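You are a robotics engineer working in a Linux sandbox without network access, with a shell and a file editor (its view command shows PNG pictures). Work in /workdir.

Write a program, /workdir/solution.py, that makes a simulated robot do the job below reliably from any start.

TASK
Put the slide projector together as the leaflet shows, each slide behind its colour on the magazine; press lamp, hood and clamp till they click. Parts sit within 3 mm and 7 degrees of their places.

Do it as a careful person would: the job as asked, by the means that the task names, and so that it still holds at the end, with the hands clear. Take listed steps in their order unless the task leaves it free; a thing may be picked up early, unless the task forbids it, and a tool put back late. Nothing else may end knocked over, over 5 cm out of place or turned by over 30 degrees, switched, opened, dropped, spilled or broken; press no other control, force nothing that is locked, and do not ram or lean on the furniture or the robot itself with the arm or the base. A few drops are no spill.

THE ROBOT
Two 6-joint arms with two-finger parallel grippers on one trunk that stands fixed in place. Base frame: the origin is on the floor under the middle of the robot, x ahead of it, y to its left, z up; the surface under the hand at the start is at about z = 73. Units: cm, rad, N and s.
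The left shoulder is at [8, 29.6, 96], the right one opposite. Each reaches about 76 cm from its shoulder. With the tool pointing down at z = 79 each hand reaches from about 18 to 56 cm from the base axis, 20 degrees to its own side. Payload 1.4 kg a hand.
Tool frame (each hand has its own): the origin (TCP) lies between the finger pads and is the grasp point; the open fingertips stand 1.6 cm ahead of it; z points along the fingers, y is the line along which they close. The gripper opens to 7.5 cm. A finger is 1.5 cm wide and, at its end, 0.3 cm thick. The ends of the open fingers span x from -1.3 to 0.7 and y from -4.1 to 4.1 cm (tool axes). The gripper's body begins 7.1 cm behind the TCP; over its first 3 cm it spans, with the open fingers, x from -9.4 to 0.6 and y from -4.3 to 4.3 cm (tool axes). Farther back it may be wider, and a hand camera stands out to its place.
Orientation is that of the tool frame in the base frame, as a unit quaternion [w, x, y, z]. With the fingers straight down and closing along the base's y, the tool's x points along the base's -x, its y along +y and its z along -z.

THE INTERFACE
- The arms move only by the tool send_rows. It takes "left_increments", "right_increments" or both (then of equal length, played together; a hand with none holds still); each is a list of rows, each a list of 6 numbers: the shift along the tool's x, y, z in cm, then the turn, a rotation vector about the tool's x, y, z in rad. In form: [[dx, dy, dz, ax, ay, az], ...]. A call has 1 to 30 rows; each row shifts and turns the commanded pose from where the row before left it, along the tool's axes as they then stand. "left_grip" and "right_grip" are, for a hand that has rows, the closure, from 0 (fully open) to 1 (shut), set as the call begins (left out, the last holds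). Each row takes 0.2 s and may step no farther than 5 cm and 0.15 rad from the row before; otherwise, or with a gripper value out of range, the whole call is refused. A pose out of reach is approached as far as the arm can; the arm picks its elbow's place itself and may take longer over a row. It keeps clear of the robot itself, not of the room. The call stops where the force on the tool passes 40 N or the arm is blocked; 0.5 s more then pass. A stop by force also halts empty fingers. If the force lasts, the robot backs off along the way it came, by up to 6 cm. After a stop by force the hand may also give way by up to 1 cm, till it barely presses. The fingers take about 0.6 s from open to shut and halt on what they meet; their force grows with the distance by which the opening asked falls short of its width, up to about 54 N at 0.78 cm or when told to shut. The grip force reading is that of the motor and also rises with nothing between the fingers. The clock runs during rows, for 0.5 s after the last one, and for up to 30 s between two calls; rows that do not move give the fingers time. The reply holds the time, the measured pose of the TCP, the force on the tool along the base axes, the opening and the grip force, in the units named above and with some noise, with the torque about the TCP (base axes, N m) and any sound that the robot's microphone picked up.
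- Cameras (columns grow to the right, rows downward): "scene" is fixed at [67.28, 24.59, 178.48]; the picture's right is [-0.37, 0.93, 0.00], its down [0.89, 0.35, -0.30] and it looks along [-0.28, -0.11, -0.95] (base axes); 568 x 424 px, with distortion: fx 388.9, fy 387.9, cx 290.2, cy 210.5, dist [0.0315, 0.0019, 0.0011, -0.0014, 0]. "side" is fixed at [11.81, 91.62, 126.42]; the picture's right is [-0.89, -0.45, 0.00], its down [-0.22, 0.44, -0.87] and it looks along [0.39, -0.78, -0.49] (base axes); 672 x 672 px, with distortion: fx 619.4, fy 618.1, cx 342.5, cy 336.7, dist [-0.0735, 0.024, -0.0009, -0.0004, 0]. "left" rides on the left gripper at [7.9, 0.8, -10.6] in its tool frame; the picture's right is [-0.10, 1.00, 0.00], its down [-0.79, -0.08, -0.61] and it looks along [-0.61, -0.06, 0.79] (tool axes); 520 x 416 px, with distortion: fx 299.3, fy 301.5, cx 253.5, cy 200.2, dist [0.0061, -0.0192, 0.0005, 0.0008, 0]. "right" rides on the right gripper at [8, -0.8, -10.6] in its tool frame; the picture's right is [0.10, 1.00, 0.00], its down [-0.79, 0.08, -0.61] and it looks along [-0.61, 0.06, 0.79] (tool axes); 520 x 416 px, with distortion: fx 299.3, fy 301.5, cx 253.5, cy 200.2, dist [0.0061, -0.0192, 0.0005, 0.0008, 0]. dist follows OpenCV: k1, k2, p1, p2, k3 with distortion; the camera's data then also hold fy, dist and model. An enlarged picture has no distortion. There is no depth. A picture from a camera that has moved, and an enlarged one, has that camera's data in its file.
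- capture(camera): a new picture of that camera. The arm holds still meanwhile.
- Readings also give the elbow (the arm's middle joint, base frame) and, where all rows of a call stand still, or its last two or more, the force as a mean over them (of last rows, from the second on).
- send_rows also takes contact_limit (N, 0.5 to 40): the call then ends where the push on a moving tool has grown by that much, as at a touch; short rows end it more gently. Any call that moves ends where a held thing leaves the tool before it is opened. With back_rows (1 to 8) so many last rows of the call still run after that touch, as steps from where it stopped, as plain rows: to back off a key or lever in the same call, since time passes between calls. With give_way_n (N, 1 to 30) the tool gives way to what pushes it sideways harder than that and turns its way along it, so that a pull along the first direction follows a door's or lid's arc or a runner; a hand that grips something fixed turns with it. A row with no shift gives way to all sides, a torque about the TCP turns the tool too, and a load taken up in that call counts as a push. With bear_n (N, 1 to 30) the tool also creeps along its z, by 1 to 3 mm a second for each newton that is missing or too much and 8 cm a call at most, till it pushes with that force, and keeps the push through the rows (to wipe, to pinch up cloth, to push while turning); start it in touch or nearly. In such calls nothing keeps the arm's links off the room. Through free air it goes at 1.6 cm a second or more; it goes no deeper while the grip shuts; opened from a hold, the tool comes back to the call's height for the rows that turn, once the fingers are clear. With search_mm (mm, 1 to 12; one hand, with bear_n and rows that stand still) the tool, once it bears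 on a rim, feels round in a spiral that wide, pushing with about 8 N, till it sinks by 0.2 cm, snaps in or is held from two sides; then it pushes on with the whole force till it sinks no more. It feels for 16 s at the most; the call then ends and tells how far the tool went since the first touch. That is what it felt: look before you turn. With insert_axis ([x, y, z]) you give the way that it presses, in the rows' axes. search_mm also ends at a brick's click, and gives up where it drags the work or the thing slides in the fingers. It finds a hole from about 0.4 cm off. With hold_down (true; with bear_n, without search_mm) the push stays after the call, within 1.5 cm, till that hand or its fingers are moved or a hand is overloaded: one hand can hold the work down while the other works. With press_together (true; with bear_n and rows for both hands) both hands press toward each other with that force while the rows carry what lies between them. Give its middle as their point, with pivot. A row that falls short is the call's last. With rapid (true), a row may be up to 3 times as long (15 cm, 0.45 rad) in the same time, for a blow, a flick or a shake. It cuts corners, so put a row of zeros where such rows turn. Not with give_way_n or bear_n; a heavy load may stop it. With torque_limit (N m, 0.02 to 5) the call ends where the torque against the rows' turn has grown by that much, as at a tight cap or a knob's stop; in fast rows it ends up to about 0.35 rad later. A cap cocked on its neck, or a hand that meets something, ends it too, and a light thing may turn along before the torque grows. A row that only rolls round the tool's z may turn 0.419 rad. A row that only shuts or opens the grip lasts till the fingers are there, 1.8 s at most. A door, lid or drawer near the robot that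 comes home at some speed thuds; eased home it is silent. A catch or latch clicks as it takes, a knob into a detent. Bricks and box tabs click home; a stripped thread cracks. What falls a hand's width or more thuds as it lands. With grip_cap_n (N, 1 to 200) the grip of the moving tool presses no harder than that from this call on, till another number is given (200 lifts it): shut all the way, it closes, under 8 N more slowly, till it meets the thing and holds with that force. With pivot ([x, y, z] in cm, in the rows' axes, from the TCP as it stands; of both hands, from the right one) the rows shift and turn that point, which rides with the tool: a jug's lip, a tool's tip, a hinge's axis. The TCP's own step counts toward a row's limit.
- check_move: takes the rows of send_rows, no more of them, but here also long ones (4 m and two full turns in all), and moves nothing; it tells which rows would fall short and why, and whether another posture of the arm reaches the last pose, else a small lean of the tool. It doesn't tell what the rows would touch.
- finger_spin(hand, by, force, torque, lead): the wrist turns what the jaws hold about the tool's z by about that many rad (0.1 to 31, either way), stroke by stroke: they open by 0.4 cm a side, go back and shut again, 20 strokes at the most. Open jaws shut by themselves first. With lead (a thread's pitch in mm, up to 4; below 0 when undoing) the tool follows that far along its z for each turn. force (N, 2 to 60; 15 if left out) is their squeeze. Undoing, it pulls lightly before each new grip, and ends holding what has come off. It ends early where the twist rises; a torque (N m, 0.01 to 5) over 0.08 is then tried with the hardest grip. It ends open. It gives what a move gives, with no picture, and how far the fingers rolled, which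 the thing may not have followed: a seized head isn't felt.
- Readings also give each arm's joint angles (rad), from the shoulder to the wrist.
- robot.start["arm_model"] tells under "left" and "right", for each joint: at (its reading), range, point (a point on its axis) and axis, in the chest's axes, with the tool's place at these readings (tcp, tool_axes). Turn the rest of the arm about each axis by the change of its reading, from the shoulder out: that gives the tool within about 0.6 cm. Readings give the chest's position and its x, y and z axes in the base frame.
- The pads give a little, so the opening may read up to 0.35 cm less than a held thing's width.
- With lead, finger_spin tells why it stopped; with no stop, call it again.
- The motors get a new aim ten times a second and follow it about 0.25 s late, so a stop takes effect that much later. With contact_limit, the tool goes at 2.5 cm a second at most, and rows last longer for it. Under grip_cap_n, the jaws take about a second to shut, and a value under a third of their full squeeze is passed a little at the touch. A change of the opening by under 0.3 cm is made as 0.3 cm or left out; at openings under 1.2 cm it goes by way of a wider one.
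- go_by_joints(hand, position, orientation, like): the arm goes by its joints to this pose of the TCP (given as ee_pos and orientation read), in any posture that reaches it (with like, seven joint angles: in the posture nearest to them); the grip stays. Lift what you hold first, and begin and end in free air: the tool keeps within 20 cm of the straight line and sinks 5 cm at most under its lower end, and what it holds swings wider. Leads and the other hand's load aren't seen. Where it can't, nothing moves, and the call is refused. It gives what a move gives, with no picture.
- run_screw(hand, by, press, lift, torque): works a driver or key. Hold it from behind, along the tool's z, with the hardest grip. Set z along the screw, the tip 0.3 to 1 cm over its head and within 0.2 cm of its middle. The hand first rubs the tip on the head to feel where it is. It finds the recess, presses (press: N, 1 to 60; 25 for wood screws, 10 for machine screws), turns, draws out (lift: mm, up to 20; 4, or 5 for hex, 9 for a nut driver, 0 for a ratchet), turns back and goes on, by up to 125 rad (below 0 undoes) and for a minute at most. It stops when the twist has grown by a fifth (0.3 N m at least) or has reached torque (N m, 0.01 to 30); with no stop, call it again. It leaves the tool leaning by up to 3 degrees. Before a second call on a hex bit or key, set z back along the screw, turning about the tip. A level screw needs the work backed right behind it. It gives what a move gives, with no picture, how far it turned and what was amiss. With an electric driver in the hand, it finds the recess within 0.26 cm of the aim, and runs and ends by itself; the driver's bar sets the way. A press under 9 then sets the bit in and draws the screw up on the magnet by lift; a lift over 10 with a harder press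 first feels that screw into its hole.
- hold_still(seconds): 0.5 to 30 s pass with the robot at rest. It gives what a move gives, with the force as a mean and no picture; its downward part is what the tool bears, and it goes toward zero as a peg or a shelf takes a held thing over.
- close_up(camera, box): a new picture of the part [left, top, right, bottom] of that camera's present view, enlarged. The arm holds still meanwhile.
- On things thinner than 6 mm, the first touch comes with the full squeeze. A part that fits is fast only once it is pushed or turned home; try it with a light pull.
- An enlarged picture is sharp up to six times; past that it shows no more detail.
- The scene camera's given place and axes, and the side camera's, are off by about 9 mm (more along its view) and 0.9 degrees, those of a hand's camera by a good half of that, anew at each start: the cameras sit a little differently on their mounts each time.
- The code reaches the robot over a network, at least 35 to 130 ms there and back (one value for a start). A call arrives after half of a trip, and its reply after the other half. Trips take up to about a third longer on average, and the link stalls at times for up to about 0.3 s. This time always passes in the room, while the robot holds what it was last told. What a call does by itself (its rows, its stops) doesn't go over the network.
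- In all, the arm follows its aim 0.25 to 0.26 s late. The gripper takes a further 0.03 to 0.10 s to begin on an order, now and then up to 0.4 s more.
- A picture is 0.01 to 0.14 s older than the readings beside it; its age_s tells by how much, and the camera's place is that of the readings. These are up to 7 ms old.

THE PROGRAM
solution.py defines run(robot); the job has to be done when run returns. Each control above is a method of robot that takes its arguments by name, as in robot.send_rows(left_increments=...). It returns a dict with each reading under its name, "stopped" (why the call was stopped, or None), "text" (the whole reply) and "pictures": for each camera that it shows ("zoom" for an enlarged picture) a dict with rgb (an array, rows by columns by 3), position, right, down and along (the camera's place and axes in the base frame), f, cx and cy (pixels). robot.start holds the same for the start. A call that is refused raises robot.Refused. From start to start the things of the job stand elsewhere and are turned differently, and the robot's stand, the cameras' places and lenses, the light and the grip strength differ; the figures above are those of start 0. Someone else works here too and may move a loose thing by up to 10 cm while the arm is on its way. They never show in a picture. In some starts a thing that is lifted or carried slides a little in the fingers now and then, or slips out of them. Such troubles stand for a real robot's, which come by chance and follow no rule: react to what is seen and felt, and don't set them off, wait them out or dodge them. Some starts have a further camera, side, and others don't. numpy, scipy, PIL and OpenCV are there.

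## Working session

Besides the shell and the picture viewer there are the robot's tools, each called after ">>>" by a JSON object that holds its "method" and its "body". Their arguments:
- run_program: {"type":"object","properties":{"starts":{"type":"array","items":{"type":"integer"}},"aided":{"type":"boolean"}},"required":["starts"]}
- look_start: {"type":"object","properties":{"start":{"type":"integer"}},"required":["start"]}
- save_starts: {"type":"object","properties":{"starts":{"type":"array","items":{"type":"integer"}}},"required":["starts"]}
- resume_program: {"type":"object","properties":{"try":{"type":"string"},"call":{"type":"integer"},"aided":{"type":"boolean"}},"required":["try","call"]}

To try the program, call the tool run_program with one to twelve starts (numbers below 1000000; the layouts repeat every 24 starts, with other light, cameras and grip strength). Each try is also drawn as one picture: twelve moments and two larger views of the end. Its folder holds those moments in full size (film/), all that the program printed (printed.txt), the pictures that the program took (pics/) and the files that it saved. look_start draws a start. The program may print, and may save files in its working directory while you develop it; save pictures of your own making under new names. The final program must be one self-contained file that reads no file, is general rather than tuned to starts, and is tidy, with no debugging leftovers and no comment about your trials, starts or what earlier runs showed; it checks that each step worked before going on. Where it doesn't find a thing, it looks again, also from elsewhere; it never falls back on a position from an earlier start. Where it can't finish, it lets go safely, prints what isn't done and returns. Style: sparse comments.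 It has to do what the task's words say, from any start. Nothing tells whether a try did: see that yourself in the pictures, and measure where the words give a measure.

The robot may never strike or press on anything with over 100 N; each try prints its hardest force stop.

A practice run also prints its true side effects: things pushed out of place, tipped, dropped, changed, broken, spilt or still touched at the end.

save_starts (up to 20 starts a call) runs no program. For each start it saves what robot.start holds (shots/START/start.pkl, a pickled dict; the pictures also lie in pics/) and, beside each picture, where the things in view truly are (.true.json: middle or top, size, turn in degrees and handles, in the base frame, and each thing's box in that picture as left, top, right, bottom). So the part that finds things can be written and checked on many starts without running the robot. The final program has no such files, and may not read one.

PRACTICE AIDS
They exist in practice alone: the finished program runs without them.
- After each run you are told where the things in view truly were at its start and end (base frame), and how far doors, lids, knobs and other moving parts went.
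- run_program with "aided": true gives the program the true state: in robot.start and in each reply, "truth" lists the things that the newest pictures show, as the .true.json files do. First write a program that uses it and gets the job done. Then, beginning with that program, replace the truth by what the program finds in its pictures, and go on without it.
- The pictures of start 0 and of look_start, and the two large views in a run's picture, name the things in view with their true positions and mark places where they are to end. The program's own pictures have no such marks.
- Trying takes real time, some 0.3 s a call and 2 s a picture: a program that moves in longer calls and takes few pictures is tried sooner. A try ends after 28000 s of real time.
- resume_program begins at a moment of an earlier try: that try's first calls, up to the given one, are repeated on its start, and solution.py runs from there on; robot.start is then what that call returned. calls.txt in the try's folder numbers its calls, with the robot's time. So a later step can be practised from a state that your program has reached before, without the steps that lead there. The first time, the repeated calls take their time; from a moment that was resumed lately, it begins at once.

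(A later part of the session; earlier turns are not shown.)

```bash
cd /workdir; ls; wc -l src/*.py
```

```text
all24.sh
b1.py
b2.py
ba.py
brief.sh
build.py
build.sh
cams.pkl
chk.py
col.py
dev.py
e1.py
e2.py
e3.py
e4.py
e5.py
e6.py
e7.py
e9.py
ed.py
exp_head.py
fk1.py
fk2.py
layout.txt
lib.py
m_clamp.py
m_fing.py
m_hood.py
m_lamp.py
m_parts.py
m_proj.py
m_tray.py
m_win.py
maps.py
mb.py
mont.py
ok.py
ov.py
p.py
parts1.pkl
pics
proj1.pkl
r1.py
replay.py
resume.py
runs
shots
solution.py
src
src_039
src_v1
start0
stockov.py
t1.py
t10.py
t11.py
t12.py
t13.py
t14.py
t15.py
t16.py
t17.py
t18.py
t19.py
t2.py
t20.py
t21.py
t22.py
t23.py
t24.py
t25.py
t26.py
t27.py
t28.py
t29.py
t3.py
t30.py
t31.py
t32.py
t33.py
t4.py
t5.py
t6.py
t7.py
t8.py
t9.py
tr.sh
tt.sh
v
x.py
zoomov.py
   340 src/act.py
   113 src/debug.py
    74 src/exp_base.py
   147 src/find.py
   509 src/job.py
   120 src/kin.py
   131 src/models.py
   148 src/models_param.py
   526 src/plan.py
   259 src/see.py
   158 src/shape.py
   385 src/world.py
  2910 total
```

```bash
cd /workdir; cat src/job.py
```

```text
class Seat:
    """Where a part belongs on its holder, the heights at which to stop and look, where to press it and how much it may be rocked."""

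    def __init__(self, holder, place, stops, catch=None, rock=0.27):
        self.holder, self.pose, self.stops, self.catch, self.rock = holder, shift(place), stops, catch, rock


def plate_seat(slot_name):
    return Seat('projector', (SLOTS[slot_name][0], AXIS_Y, AXIS_Z), (2.5,))


SEATS = {
    'lamp': Seat('projector', (SOCKET_X, AXIS_Y, DECK), (1.9,), catch=(0, 0, 6.0)),
    'mirror': plate_seat('mirror'), 'condenser 1': plate_seat('rear'), 'condenser 2': plate_seat('front'), 'filter': plate_seat('filter'),
    'hood': Seat('projector', (HOOD_X, AXIS_Y, DECK), (6.6, 1.2), catch=(0, 0, 8.56)),
    'lens': Seat('projector', (CRADLE_X + LENS_OFFSET, AXIS_Y, AXIS_Z), (2.4,)),
    'clamp': Seat('projector', (CRADLE_X, AXIS_Y, 5.25), (2.6,), catch=(0, 0, 3.77), rock=0.11),
    'magazine': Seat('projector', (*WELL, DECK), (1.2,))}
UNDER_HOOD = list(SEATS)[:5]
WEIGHTS = {'hood': 1.3, 'lens': 1.0, 'magazine': 0.5, 'lamp': 0.3}
PRESSES = [(6, 0), (11, 0), (15, 0), (19, 0.2), (22, 0.2), (22, 0.5), (26, 0.2), (26, 0.5), (22, 0.75), (22, 1), (30, 0.2), (30, 0.75)]
GRIP, TRIES = 30, 16
SEARCH = [*[(0, 0)] * 3, *circle(0.13, n=4)[[0, 2, 1, 3]], (0, 0), *circle(0.25, n=6)[[1, 4, 2, 5, 0, 3]]]


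class Hands(Body):
    """Takes parts, sets them in and presses them home."""

    def __init__(self, robot):
        super().__init__(robot)
        self.failed, self.vain, self.heeded, self.shoves, self.firm = [], [], set(), 0, True

    def post_witness(self, worker, point, poses, line, shunned=()):
        """Sets the other hand where its camera sees a point along some line; returns that arm if it could."""
        arm, world = self.other(worker), self.world
        busy = np.array([worker.skeleton(q) for q in [worker.q, *worker.solve(np.array(poses))[0]]])
        scene = [(finger_model(round(worker.opening, 2)), poses[-1]), *world.scene([self.load(worker)])]
        targets = point + np.array(list(product((-1.5, 1.5), (-1.5, 1.5), (0, 1.5))))
        way = lambda eye: unit((point - eye) * [1, 1, 0])

        def cost(eye, T):
            if gap(arm.skeleton(arm.solve(T)[0]), busy) < 19:
                return np.inf
            aslant = 1 - (way(eye) @ unit(line * [1, 1, 0])) ** 2
            return 3 * self.hidden(eye, targets, scene) + 2 * aslant + 0.5 * (apart(T, arm.pose)[0] > 12) + sum(3 * (way(eye) @ way(e)) ** 6 for e in shunned)

        T, least = self.vantage(arm, point, (28, 38, 50), (40, 55), cost)
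        if self.sees(arm, point) and cost(arm.camera.pose[:3, 3], arm.pose) < least + 0.3:
            return arm
        return arm if self.visit(arm, T, least) else None

    def heed(self, thing):
        """Raises, once for each, if the last view missed some large thing other than this one."""
        for other in set(self.world.missed) - self.heeded - {thing}:
            self.heeded.add(other)
            raise Trouble(f'the {other.name} is not where it was')

    def approach(self, thing, plan):
        """Brings a hand over a thing and plans again on what it sees there, shunning grasps that have failed."""
        grasps = grasps_of(thing.kind)
        bias = np.zeros((2, len(grasps.poses)))
        for name, a, T in self.failed:
            bias[a] += 1.5 * (name == thing.name) * (np.abs(grasps.poses - T)[:, :3] < [0.4, 0.4, 0.4, 1.0]).all((1, 2))
        move = plan(bias)
        for _ in range(3):
            arm = self.arms[move.a] if np.isfinite(move.cost) else None
            if arm:
                bias[move.a, move.g] -= 0.5
                self.hover(thing, move)
            if not any(f.good or (f.fair and (n or thing.parent)) for n, f in enumerate(islice(self.views_of(thing), 2))):
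                raise Lost(thing)
            move = plan(bias)
            if np.isfinite(move.cost) and self.arms[move.a] is arm:
                return move
            if not np.isfinite(move.cost) and not arm:
                break
        raise Trouble(f'there is no way to take the {thing.name}')

    def hover(self, thing, move):
        """Brings a hand to the top of its way down to a grasp; returns that way."""
        arm, (T, opening) = self.arms[move.a], move.first.tool(move.a, move.g)
        way = self.clear_above(arm, raised(T, BACK_OFF * way_out(T)), opening)[::-1]
        self.failed.append((thing.name, move.a, move.first.grasps.poses[move.g]))
        distance, angle = apart(arm.pose, way[0])
        if distance > 2 or angle > 0.15:
            self.travel(arm, way[0], max(opening, 4.0))
        self.failed.pop()
        return way

    def close_on(self, thing, move, force):
        """Goes down on a thing and shuts the fingers; returns the tool's pose in the thing's frame."""
        arm, station = self.arms[move.a], move.first
        (T, opening), width = station.tool(move.a, move.g), station.grasps.widths[move.g]
        way, skew, before = way_out(T), station.skews[station.best[move.a, move.g]], thing.pose
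        down = self.hover(thing, move)
        self.failed.append((thing.name, move.a, station.grasps.poses[move.g]))
        self.move(arm, [*down, raised(T, 2.8 * way)], steady=True, opening=opening)
        result = self.inspect(arm, thing)
        if result.count > 60 and result.support < 0.25:
            raise Lost(thing)
        self.heed(thing)
        change = thing.pose @ inv(before)
        if thing.kind in ROUND:
            change = shift(thing.centre) @ frame(Rot.align_vectors(*[P[:3, :3] @ ROUND[thing.kind] for P in (thing.pose, before)])[0].as_matrix()) @ shift(-apply(before, thing.model.centre))
        if apart(change @ T, T)[0] > 1.2:
            raise Shifted(f'the {thing.name} has moved')
        T = change @ T
        self.move(arm, [raised(T, 2.2 * way), T], 0.4, steady=True, lag=0.6)
        if apart(arm.pose, T)[0] > 0.22:
            self.move(arm, [T], steady=True, lag=0.6)
        if apart(arm.pose, T)[0] > 0.45:
            raise Trouble(f'the fingers met something at the {thing.name}')
        if (apply(T, HULL)[:, 2] - self.world.level(T[:3, 3])).min() < 0.15:
            self.feel(arm, raised(T, -0.3 * EZ))
        self.grip(arm, 0, grip_cap_n=force)
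        for _ in range(3):
            if skew and arm.opening > width + 0.1:
                self.grip(arm, min(arm.opening + 0.6, 7.5))
                self.grip(arm, 0)
        if not -0.5 < arm.opening - width < (1.5 if skew else 0.04 if thing.parent and width < 1 else 0.3) or arm.opening < 0.5 * width:
            self.grip(arm, min(max(opening, arm.opening + 0.6), 7.5))
            raise Trouble(f'the fingers did not close on the {thing.name}')
        self.failed.pop()
        off = inv(arm.pose) @ T
        return station.grasps.poses[move.g] @ inv(shift(off[0, 3], 0, off[2, 3]) @ turn(EY, rotvec(off)[1]))

    def pick(self, thing, move):
        """Takes and lifts a part; tells whether it lies square in the fingers."""
        arm, skew = self.arms[move.a], move.first.skews[move.first.best[move.a, move.g]]
        grasp, holder = self.close_on(thing, move, GRIP), thing.parent
        pose, excess = arm.pose @ inv(grasp), max(arm.opening + 0.05 - move.first.grasps.widths[move.g], 0)
        tips, rest = apply(arm.pose, [0, 0, 0.7]), np.clip(excess / 2.2, 0, abs(skew))
        pose = shift(tips) @ turn(EZ, -np.sign(skew) * rest) @ shift(-tips) @ pose
        cov = both(arm.pose) @ spread([0.1, 0.03, 0.1], [1.2, 2, 1.2]) @ both(arm.pose).T + spread([0.3, 0.3, 0.1], [2, 2, 2 + 30 * rest]) * bool(skew)
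        self.world.put(thing.name, pose, carry(tips, pose[:3, 3]) @ cov @ carry(tips, pose[:3, 3]).T, arm)
        arm.width, arm.aim, start = arm.opening, bent(arm, arm.aim, -WEIGHTS.get(thing.kind, 0) * EZ), arm.pose
        self.move(arm, [raised(start, 2.2 * EZ)], 0.8)
        if holder and holder not in self.heeded:
            if self.world.measure(self.look(arm, thing.centre, 9), arm.camera, holder).false:
                self.heeded.add(holder)
                self.move(arm, [start], 0.4)
                self.open_and_leave(arm, thing, holder)
                raise Trouble(f'the {thing.name} takes the {holder.name} along')
        self.move(arm, self.clear_above(arm, arm.pose, arm.opening))
        return excess < 0.3

    def shove(self, thing, stroke):
        """Pushes or draws a part along with the fingertips; it then has to be found anew."""
        arm, (T, opening), last = self.arms[stroke.a], stroke.first.tool(stroke.a, 0), unit(stroke.way[-1] - stroke.way[-2])
        self.move(arm, [*self.hover(thing, stroke), raised(T, 0.8 * bool(stroke.force) * EZ)], steady=True, opening=opening)
        aims = [pushing(arm, raised(T, way), stroke.force * (0.4 * way.any() * last - EZ)) for way in stroke.way]
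        self.send(arm, paced([arm.aim, arm.reading(T), *aims], 0.45))
        self.relax(arm)
        thing.local, T = stroke.second.pose, raised(arm.pose, EZ if stroke.force else -1.5 * last)
        self.move(arm, [T, *self.clear_above(arm, arm.true(within_reach(arm, raised(T, 4 * EZ))), opening)], 0.8)
        self.world.forget(thing)

    def set_in(self, arm, thing, move, slack):
        """Lowers a held part into a station under the eye of both cameras, feeling about if it meets a rim."""
        world, station, holder = self.world, move.second, move.second.holder
        pose = station.poses[station.best[move.a, move.g]]
        relative = inv(holder.pose) @ pose if holder else pose
        target = lambda: holder.pose @ relative if holder else relative
        tool = lambda height, aside=(0, 0): raised(target(), [*aside, height]) @ inv(thing.local)
        height = lambda: thing.pose[2, 3] - target()[2, 3]
        stage = self.clear_above(arm, tool(station.stops[0] + 1), arm.opening)
        self.travel(arm, stage[-1])
        post = lambda *shunned: self.post_witness(arm, apply(target(), thing.model.centre) + station.stops[-1] * EZ, stage[::-1] + [tool(0)], tool(0)[:3, 1], shunned)
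        witness = post()

        def watch():
            since = world.looks
            unseen = lambda: holder and max(t.seen for t in (holder, *world.riders(holder.parent or holder))) <= since
            for eye in (arm, witness) if witness else (arm,):
                self.inspect(eye, thing, (thing.centre + apply(target(), thing.model.centre)) / 2)
                if eye is arm:
                    self.heed(thing)
            if not witness or unseen():
                self.inspect_from_above(thing)
            if unseen():
                self.firm &= holder not in self.heeded
                self.heeded.add(holder)
                raise Trouble(f'the {holder.name} is not where it was')
            if clearance(tool(0), hand_at(arm.opening), TIGHT - 0.2, world.scene([thing]))[0] < 0 or arm.solve(tool(0))[1] < 0:
                raise Shifted(f'the {thing.name} has slid in the fingers')
            if not holder and clearance(raised(target(), 0.7 * EZ), thing.model.skin(0.8), 0.25, world.scene([thing]))[0] < 0:
                raise Shifted(f'the place for the {thing.name} is no longer free')

        def sink(rim, floor, aside):
            step = np.clip(arm.read[2, 3] - pushing(arm, arm.pose, -4 * EZ)[2, 3], 0.9, 1.5)
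            while True:
                self.feel(arm, tool(max(rim - step, floor - 0.5), aside))
                if floor + slack < height() > rim - step + 0.4:
                    self.bear(arm, tool(height(), aside), 5.0)
                if height() < floor + slack or height() > rim - 0.25:
                    return height() < floor + slack
                rim = height()

        watch()
        self.move(arm, self.clear_above(arm, tool(station.stops[0] + 1), arm.opening)[::-1], 2.0)
        for stop, floor in zip(station.stops, [*station.stops[1:], 0]):
            for n, aside in enumerate(SEARCH if holder else SEARCH[:1]):
                self.move(arm, [raised(arm.pose, max(stop - height(), 0) * EZ), tool(stop, aside)], 0.8, steady=True)
                if n in (2, 7):
                    world.filter.loosen(thing, world.upset(thing))
                    watch()
                    witness = post(self.other(arm).camera.pose[:3, 3])
                watch()
                for _ in range(3):
                    if np.linalg.norm((thing.pose @ inv(thing.local) - tool(stop, aside))[:2, 3]) > (0.09 if holder else 0.3):
                        self.move(arm, [tool(stop, aside)], steady=True)
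                if sink(stop - 0.5, floor, aside) or not holder:
                    break
            else:
                raise Misfit(f'the {thing.name} does not go in')
        return target()

    def open_and_leave(self, arm, thing=None, holder=None):
        arm.aim = bent(arm, arm.aim, WEIGHTS.get(thing and thing.kind, 0) * EZ)
        self.relax(arm)
        self.grip(arm, min(arm.opening + 0.1 + 2 * DROP_GAP, 7.5))
        if thing:
            lever = carry(thing.centre, thing.pose[:3, 3])
            self.world.hand_over(thing, holder, lever @ spread(0.1, 2) @ lever.T)
        T = raised(arm.pose, BACK_OFF * way_out(arm.pose))
        self.feel(arm, raised(arm.pose, 1.8 * way_out(arm.pose)))
        self.move(arm, self.clear_above(arm, T, arm.opening))

    def press(self, thing, seat):
        """Presses a part home with shut fingertips, harder and harder and against the way that it leans; tells whether it clicked."""
        world, clicks = self.world, self.clicks
        point = lambda: apply(world[seat.holder].pose @ seat.pose, seat.catch)
        lean = lambda: apply(thing.pose, seat.catch) - point()
        T = np.array([on_tips(np.zeros(3), [heading(arm, point())], np.arange(0, 53, 7.5), range(-105, 106, 15)) for arm in self.arms])
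        cost = np.array([ease(arm, raised(P, point()), 3) + 2 * np.arccos(-0.999 * P[:, 2, 2]) + 0.01 * gap(arm.pose[:3, 3], point()) for arm, P in zip(self.arms, T)])
        cost[clearance(raised(T, point() + 0.3 * EZ), hand_at(0), ROOM, world.scene([thing])).reshape(2, -1) <= 0] = np.inf
        if not np.isfinite(cost.min()):
            raise Trouble(f'there is no way to press the {thing.name}')
        a, k = cheapest(cost + sum(0.8 * (np.abs(T - tried).max((2, 3)) < 0.5) for tried in self.vain))
        arm, tips, slant, push = self.arms[a], inv(T[a, k])[:3, 3], np.zeros(3), np.zeros(3)
        tool = lambda height: raised(T[a, k], point() + lean() * [0.5, 0.5, 1] - T[a, k, :3, 2] * [0.5, 0.5, 0] + height * EZ)
        self.vain.append(T[a, k])
        self.travel(arm, self.clear_above(arm, tool(2), 3.0)[-1], 3.0)
        witness = self.post_witness(arm, point(), [tool(0)], world[seat.holder].pose[:3, 1])
        self.inspect(arm, thing)
        self.move(arm, [tool(2), tool(0.7)], steady=True, opening=0)
        self.inspect(arm, thing)
        self.move(arm, [tool(0.6)], steady=True)
        with suppress(Trouble):
            self.feel(arm, tool(0))
            for force, share in PRESSES:
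                wanting = np.clip(push + arm.force, -5, 5) * [0.35, 0.35, 0.8] * push.any()
                aim, push = bent(arm, arm.aim, force * (slant - EZ) - push + wanting, tips), force * (slant - EZ)
                ring = [bent(arm, aim, way, tips) for way in lift(circle(force * share * seat.rock, n=12), 0)]
                aims = paced([arm.aim, aim, *ring, ring[0], aim], 0.5)
                self.send(arm, aims + shaken(arm, [aim] * 5, [1.2, 1.2, 1.2, 0.8, 0]))
                world.filter.loosen(thing, spread([0.02, 0.02, 0.1], [2.5, 2.5, 0]))
                if self.clicks > clicks or arm.force[2] > 35 or np.linalg.norm((apply(arm.pose, tips) - point())[:2]) > 1.1:
                    break
                if witness and self.inspect(witness, thing).fair:
                    slant = np.clip(slant - 0.25 * lean() * [1, 1, 0], -0.25, 0.25)
        self.relax(arm)
        self.move(arm, [raised(arm.pose, EZ), *self.clear_above(arm, tool(3), 3.0)], opening=3.0)
        return self.clicks > clicks

    def withdraw(self, arm):
        """Takes a hand up and out of whatever it is near."""
        with suppress(Trouble):
            if self.room(arm, [arm.pose], arm.opening)[0] < SAFE:
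                way = 2.5 * EZ if self.load(arm) else BACK_OFF * way_out(arm.pose)
                self.relax(arm)
                self.move(arm, self.clear_above(arm, arm.true(within_reach(arm, raised(arm.pose, way))), arm.opening), 0.8)


class Job(Hands):
    """Works through the leaflet's steps, checking each."""

    def __init__(self, robot):
        super().__init__(robot)
        self.seats, self.done, self.clicked, self.pulls = dict(SEATS), [], set(), 0

    def survey(self):
        self.world.take_stock(self.overview(), self.done)

    def keep_bearings(self):
        """Learns an arm's errors anew when its camera keeps seeing large things where they should not be."""
        for arm in self.arms:
            if arm.camera.surprises > 2.8 and not self.load(arm):
                self.survey()
                self.get_bearings(arm)

    def locate(self, name):
        world = self.world
        if name not in world.things:
            self.survey()
        if name not in world.things and not self.search(name, world.last_seen.get(name, np.array([50, 0, TOP]))):
            raise Stuck(f'the {name} is nowhere to be seen')
        return world[name]

    def goal(self, thing):
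        seat = self.seats[thing.name]
        holder = self.world[seat.holder]
        poses = [holder.pose @ seat.pose @ S for S in ALIKE[thing.kind]]
        if thing.kind in ('mirror', 'filter', *LABELS):
            extra = [0.5 * (S[0, 0] < 0) + 3 * (S[2, 2] < 0.5) * (thing.pose[2, 2] > 0.9) for S in ALIKE[thing.kind]]
        else:
            extra = [0.1 * apart(T, thing.pose)[1] for T in poses]
        return Station(thing.kind, poses, DROP_GAP, extra, holder, seat.stops)

    def bring_near(self, *helps):
        """Pulls the projector by its gate to where the hands can work on it."""
        world, projector = self.world, self.world['projector']
        step = plan_pull(world, self.done, *helps) if helps or self.pulls < 4 else None
        if step is None or not np.isfinite(plan_haul(world, step, 0).cost):
            return
        self.pulls += 1
        end = projector.pose[:3, 3] + step
        move = self.approach(projector, lambda bias: plan_haul(world, step, bias))
        if np.linalg.norm(projector.pose[:3, 3] + step - end) > 1:
            return
        arm = self.arms[move.a]
        self.close_on(projector, move, 50)
        # Pulled off its middle, the projector turns in the fingers; the wrist turns against that.
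        start, force = arm.pose, 10.0
        way = np.array([*step, 0, 0, -0.004 * np.cross(start[:3, 3] - projector.centre, step)[2]])
        with suppress(Trouble):
            self.send(arm, paced([arm.aim, *[pushing(arm, moved(start, s * way), force * unit(step)) for s in np.linspace(0, 1, 6)]], 0.7))
            while (rest := (step - (arm.pose - start)[:3, 3]) @ unit(step)) > 0.8 and force < 32 and -arm.force @ unit(step) < 22:
                force += np.clip(2.5 * rest, 1.5, 5)
                self.send(arm, paced([arm.aim, pushing(arm, moved(start, way), force * unit(step))], 0.7))
        projector.local, slipped = raised(projector.pose, (arm.pose - start)[:3, 3] * [1, 1, 0]), arm.opening < 0.4
        world.filter.loosen(projector, spread([0.6, 0.6, 0], [0, 0, 4]))
        self.open_and_leave(arm)
        if slipped or sum(f.good for f in islice(self.views_of(projector), 2)) < 2:
            self.survey()

    def deliver(self, thing):
        """Takes a held part to its seat, or to a rest from which it can be taken better."""
        arm, seat, goal = thing.parent, self.seats[thing.name], self.goal(thing)
        self.inspect(arm, thing)
        move = plan_place(self.world, thing, goal, self.firm)
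        if not np.isfinite(move.cost):
            raise Stuck(f'there is no way to put the {thing.name} down')
        clicks = self.clicks
        pose = self.set_in(arm, thing, move, 0.7 if seat.catch and move.second is goal else 0.3)
        self.open_and_leave(arm, thing, move.second.holder)
        if move.second.holder:
            lever = carry(apply(pose, thing.model.centre), pose[:3, 3])
            play = spread([0.06, 0.06, 0.2 if seat.catch else 0.06], 1.5) if move.second is goal else spread([0.2, 0.2, 0.06], 5)
            self.world.put(thing.name, pose, lever @ play @ lever.T, move.second.holder)
        if self.clicks > clicks and move.second is goal:
            self.clicked.add(thing.name)

    def misfit(self, thing):
        """How far a part is from its seat: sideways and upward in cm, and in angle."""
        seat = self.seats[thing.name]
        goal = self.world[seat.holder].pose @ seat.pose
        off = thing.centre - apply(goal, thing.model.centre)
        angle = min(apart(thing.pose, goal @ S)[1] for S in ALIKE[thing.kind])
        if thing.kind in ROUND:
            angle = np.arccos(np.clip((thing.pose[:3, :3] @ ROUND[thing.kind]) @ goal[:3, :3] @ ROUND[thing.kind], -1, 1))
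        return np.array([np.linalg.norm(off[:2]), off[2], np.degrees(angle)])

    def in_seat(self, thing, proud=0.0):
        """Looks at a part until two views show it in its seat, or all the views there are have been tried."""
        within = lambda: (self.misfit(thing) < [0.3, 0.3 + proud, 3 if proud and thing.kind == 'hood' else 7]).all()
        if self.misfit(thing)[0] > 1.0:
            return False
        votes = 0
        for n, result in enumerate(self.views_of(thing)):
            votes += int(result.fair) - int(result.false)
            if votes >= 2 - (n > 1) and within():
                return True
        if votes < 1:
            raise Lost(thing)
        return within()

    def secure(self, thing):
        """Tells whether a part sits as it should, pressing it home if it has a catch."""
        seat = self.seats[thing.name]
        for _ in range(2):
            if seat.catch and thing.name not in self.clicked:
                if not self.in_seat(thing, 0.6):
                    return False
                if self.press(thing, seat):
                    self.clicked.add(thing.name)
        return (not seat.catch or thing.name in self.clicked) and self.in_seat(thing)

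    def advance(self, name):
        """One step toward seating a part; true once it has been seen in its seat."""
        thing = self.locate(name)
        if not isinstance(thing.parent, Arm):
            if self.secure(thing):
                if not thing.parent:
                    self.world.hand_over(thing, self.world[self.seats[name].holder], BLUR)
                return True
            self.bring_near()
            thing, plan = self.locate(name), lambda bias: plan_pick(self.world, thing, self.goal(thing), bias, self.shoves)
            if not np.isfinite(plan(0).cost):
                self.bring_near(lambda: np.isfinite(plan(0).cost))
            move = self.approach(thing, plan)
            if isinstance(move, Stroke):
                self.shoves += 1
                return self.shove(thing, move)
            self.clicked.discard(name)
            self.firm = self.pick(thing, move)
        self.deliver(thing)
        return False

    def persist(self, step, failure, tries=TRIES):
        """Repeats a step until it reports success, recovering from what goes wrong."""
        self.vain, self.heeded, self.shoves = [], set(), 0
        for _ in range(tries):
            try:
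                self.keep_bearings()
                if step():
                    return
            except Trouble as trouble:
                print(trouble)
                self.recover(trouble)
        raise Stuck(failure)

    def fit_part(self, name):
        self.persist(lambda: self.advance(name), f'the {name} could not be fitted')
        self.done.append(name)

    def recover(self, trouble):
        for arm in self.arms:
            self.withdraw(arm)
        if isinstance(trouble, Lost) and trouble.thing.name != 'projector':
            self.world.forget(trouble.thing)
            self.world.refuted.append((trouble.thing.name, trouble.thing.centre))
        elif isinstance(trouble, (Misfit, NoWay)) and any(map(self.load, self.arms)):
            self.firm = False
        elif not isinstance(trouble, Shifted):
            with suppress(Trouble):
                self.survey()

    def read_labels(self):
        """Gives each slide the slot behind the label of its colour."""
        magazine, costs = self.world['magazine'], np.zeros((len(SLIDE_SLOTS), len(LABELS)))
        spots = lambda xs, z: apply(magazine.pose, [[(x + d, -2.85, z + d) for d in (-0.2, 0, 0.2)] for x in xs])
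        expected = np.array([SHADES[PAINTS[c]] - SHADES[PAINTS['beige']] for c in LABELS])
        eyes, read = [], np.zeros(len(SLIDE_SLOTS), bool)
        for _ in range(4):
            labels, scene = spots(SLIDE_SLOTS, 1.6), self.world.scene()
            cost = lambda eye, T: 4 * (unit(eye - labels[3, 1]) @ magazine.pose[:3, 1]) + 4 * self.hidden(eye, labels[:, 1], scene) + sum(gap(eye, e) < 10 for e in eyes)
            if not (arm := self.go_and_see(labels[3, 1], (22, 32, 45), (35, 50, 60), cost)):
                continue
            view = self.look(arm, labels[3, 1], 8)
            eyes.append(view.eye)
            if self.world.observe(view, arm.camera, magazine).good:
                colour = lambda P: np.median(shades(sample(view.rgb, view.project(P))), -2)
                seen = colour(spots(SLIDE_SLOTS, 1.6)) - colour(apply(magazine.pose, [(x, -2.85, 1.6) for x in SLIDE_SLOTS[1:] - 0.75]))
                clear = np.array([not self.hidden(view.eye, P, self.world.scene(hands=True)) for P in spots(SLIDE_SLOTS, 1.6)])
                costs += clear[:, None] * np.linalg.norm((seen[:, None] - expected) * [0.5, 1, 1], axis=2)
                read |= clear
            slots, colours = linear_sum_assignment(costs)
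            if read.all() and (colours == costs.argmin(1)).all():
                break
        if read.sum() < len(read) - 1:
            raise Trouble('the labels are not all in sight')
        self.seats |= {LABELS[c]: Seat('magazine', (SLIDE_SLOTS[k], 0, 2.875), (2.7,)) for k, c in zip(slots, colours)}
        return True

    def assemble(self):
        self.locate('projector')
        for arm in self.arms:
            with suppress(Trouble):
                self.get_bearings(arm)
        for name in SEATS:
            self.fit_part(name)
        self.persist(self.read_labels, 'the labels cannot be read', 4)
        for name in list(self.seats)[len(SEATS):]:
            self.fit_part(name)
        for name in list(self.seats)[len(UNDER_HOOD):]:
            self.done.remove(name)
            self.fit_part(name)

    def finish(self):
        """Puts down whatever is still held and takes the hands away."""
        for arm in self.arms:
            if thing := self.load(arm):
                with suppress(Trouble):
                    move = plan_rest(self.world, thing)
                    if np.isfinite(move.cost):
                        self.set_in(arm, thing, move, 0.3)
                with suppress(Trouble):
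                    drop = apply(thing.pose, thing.model.points)[:, 2].min() - self.world.level(thing.centre)
                    self.move(arm, [raised(arm.pose, -max(drop, 0.1) * EZ)], 0.5, contact_limit=8)
                with suppress(Trouble):
                    self.open_and_leave(arm, thing)
            self.withdraw(arm)
            with suppress(Trouble):
                self.park(arm)


def run(robot):
    job = Job(robot)
    try:
        job.assemble()
    except (Stuck, Trouble) as reason:
        print(reason)
    finally:
        job.finish()
        left = [name for name in (*SEATS, *LABELS) if name not in job.done]
        print('Not done: ' + ', '.join(left) if left else 'The projector is put together.')
```

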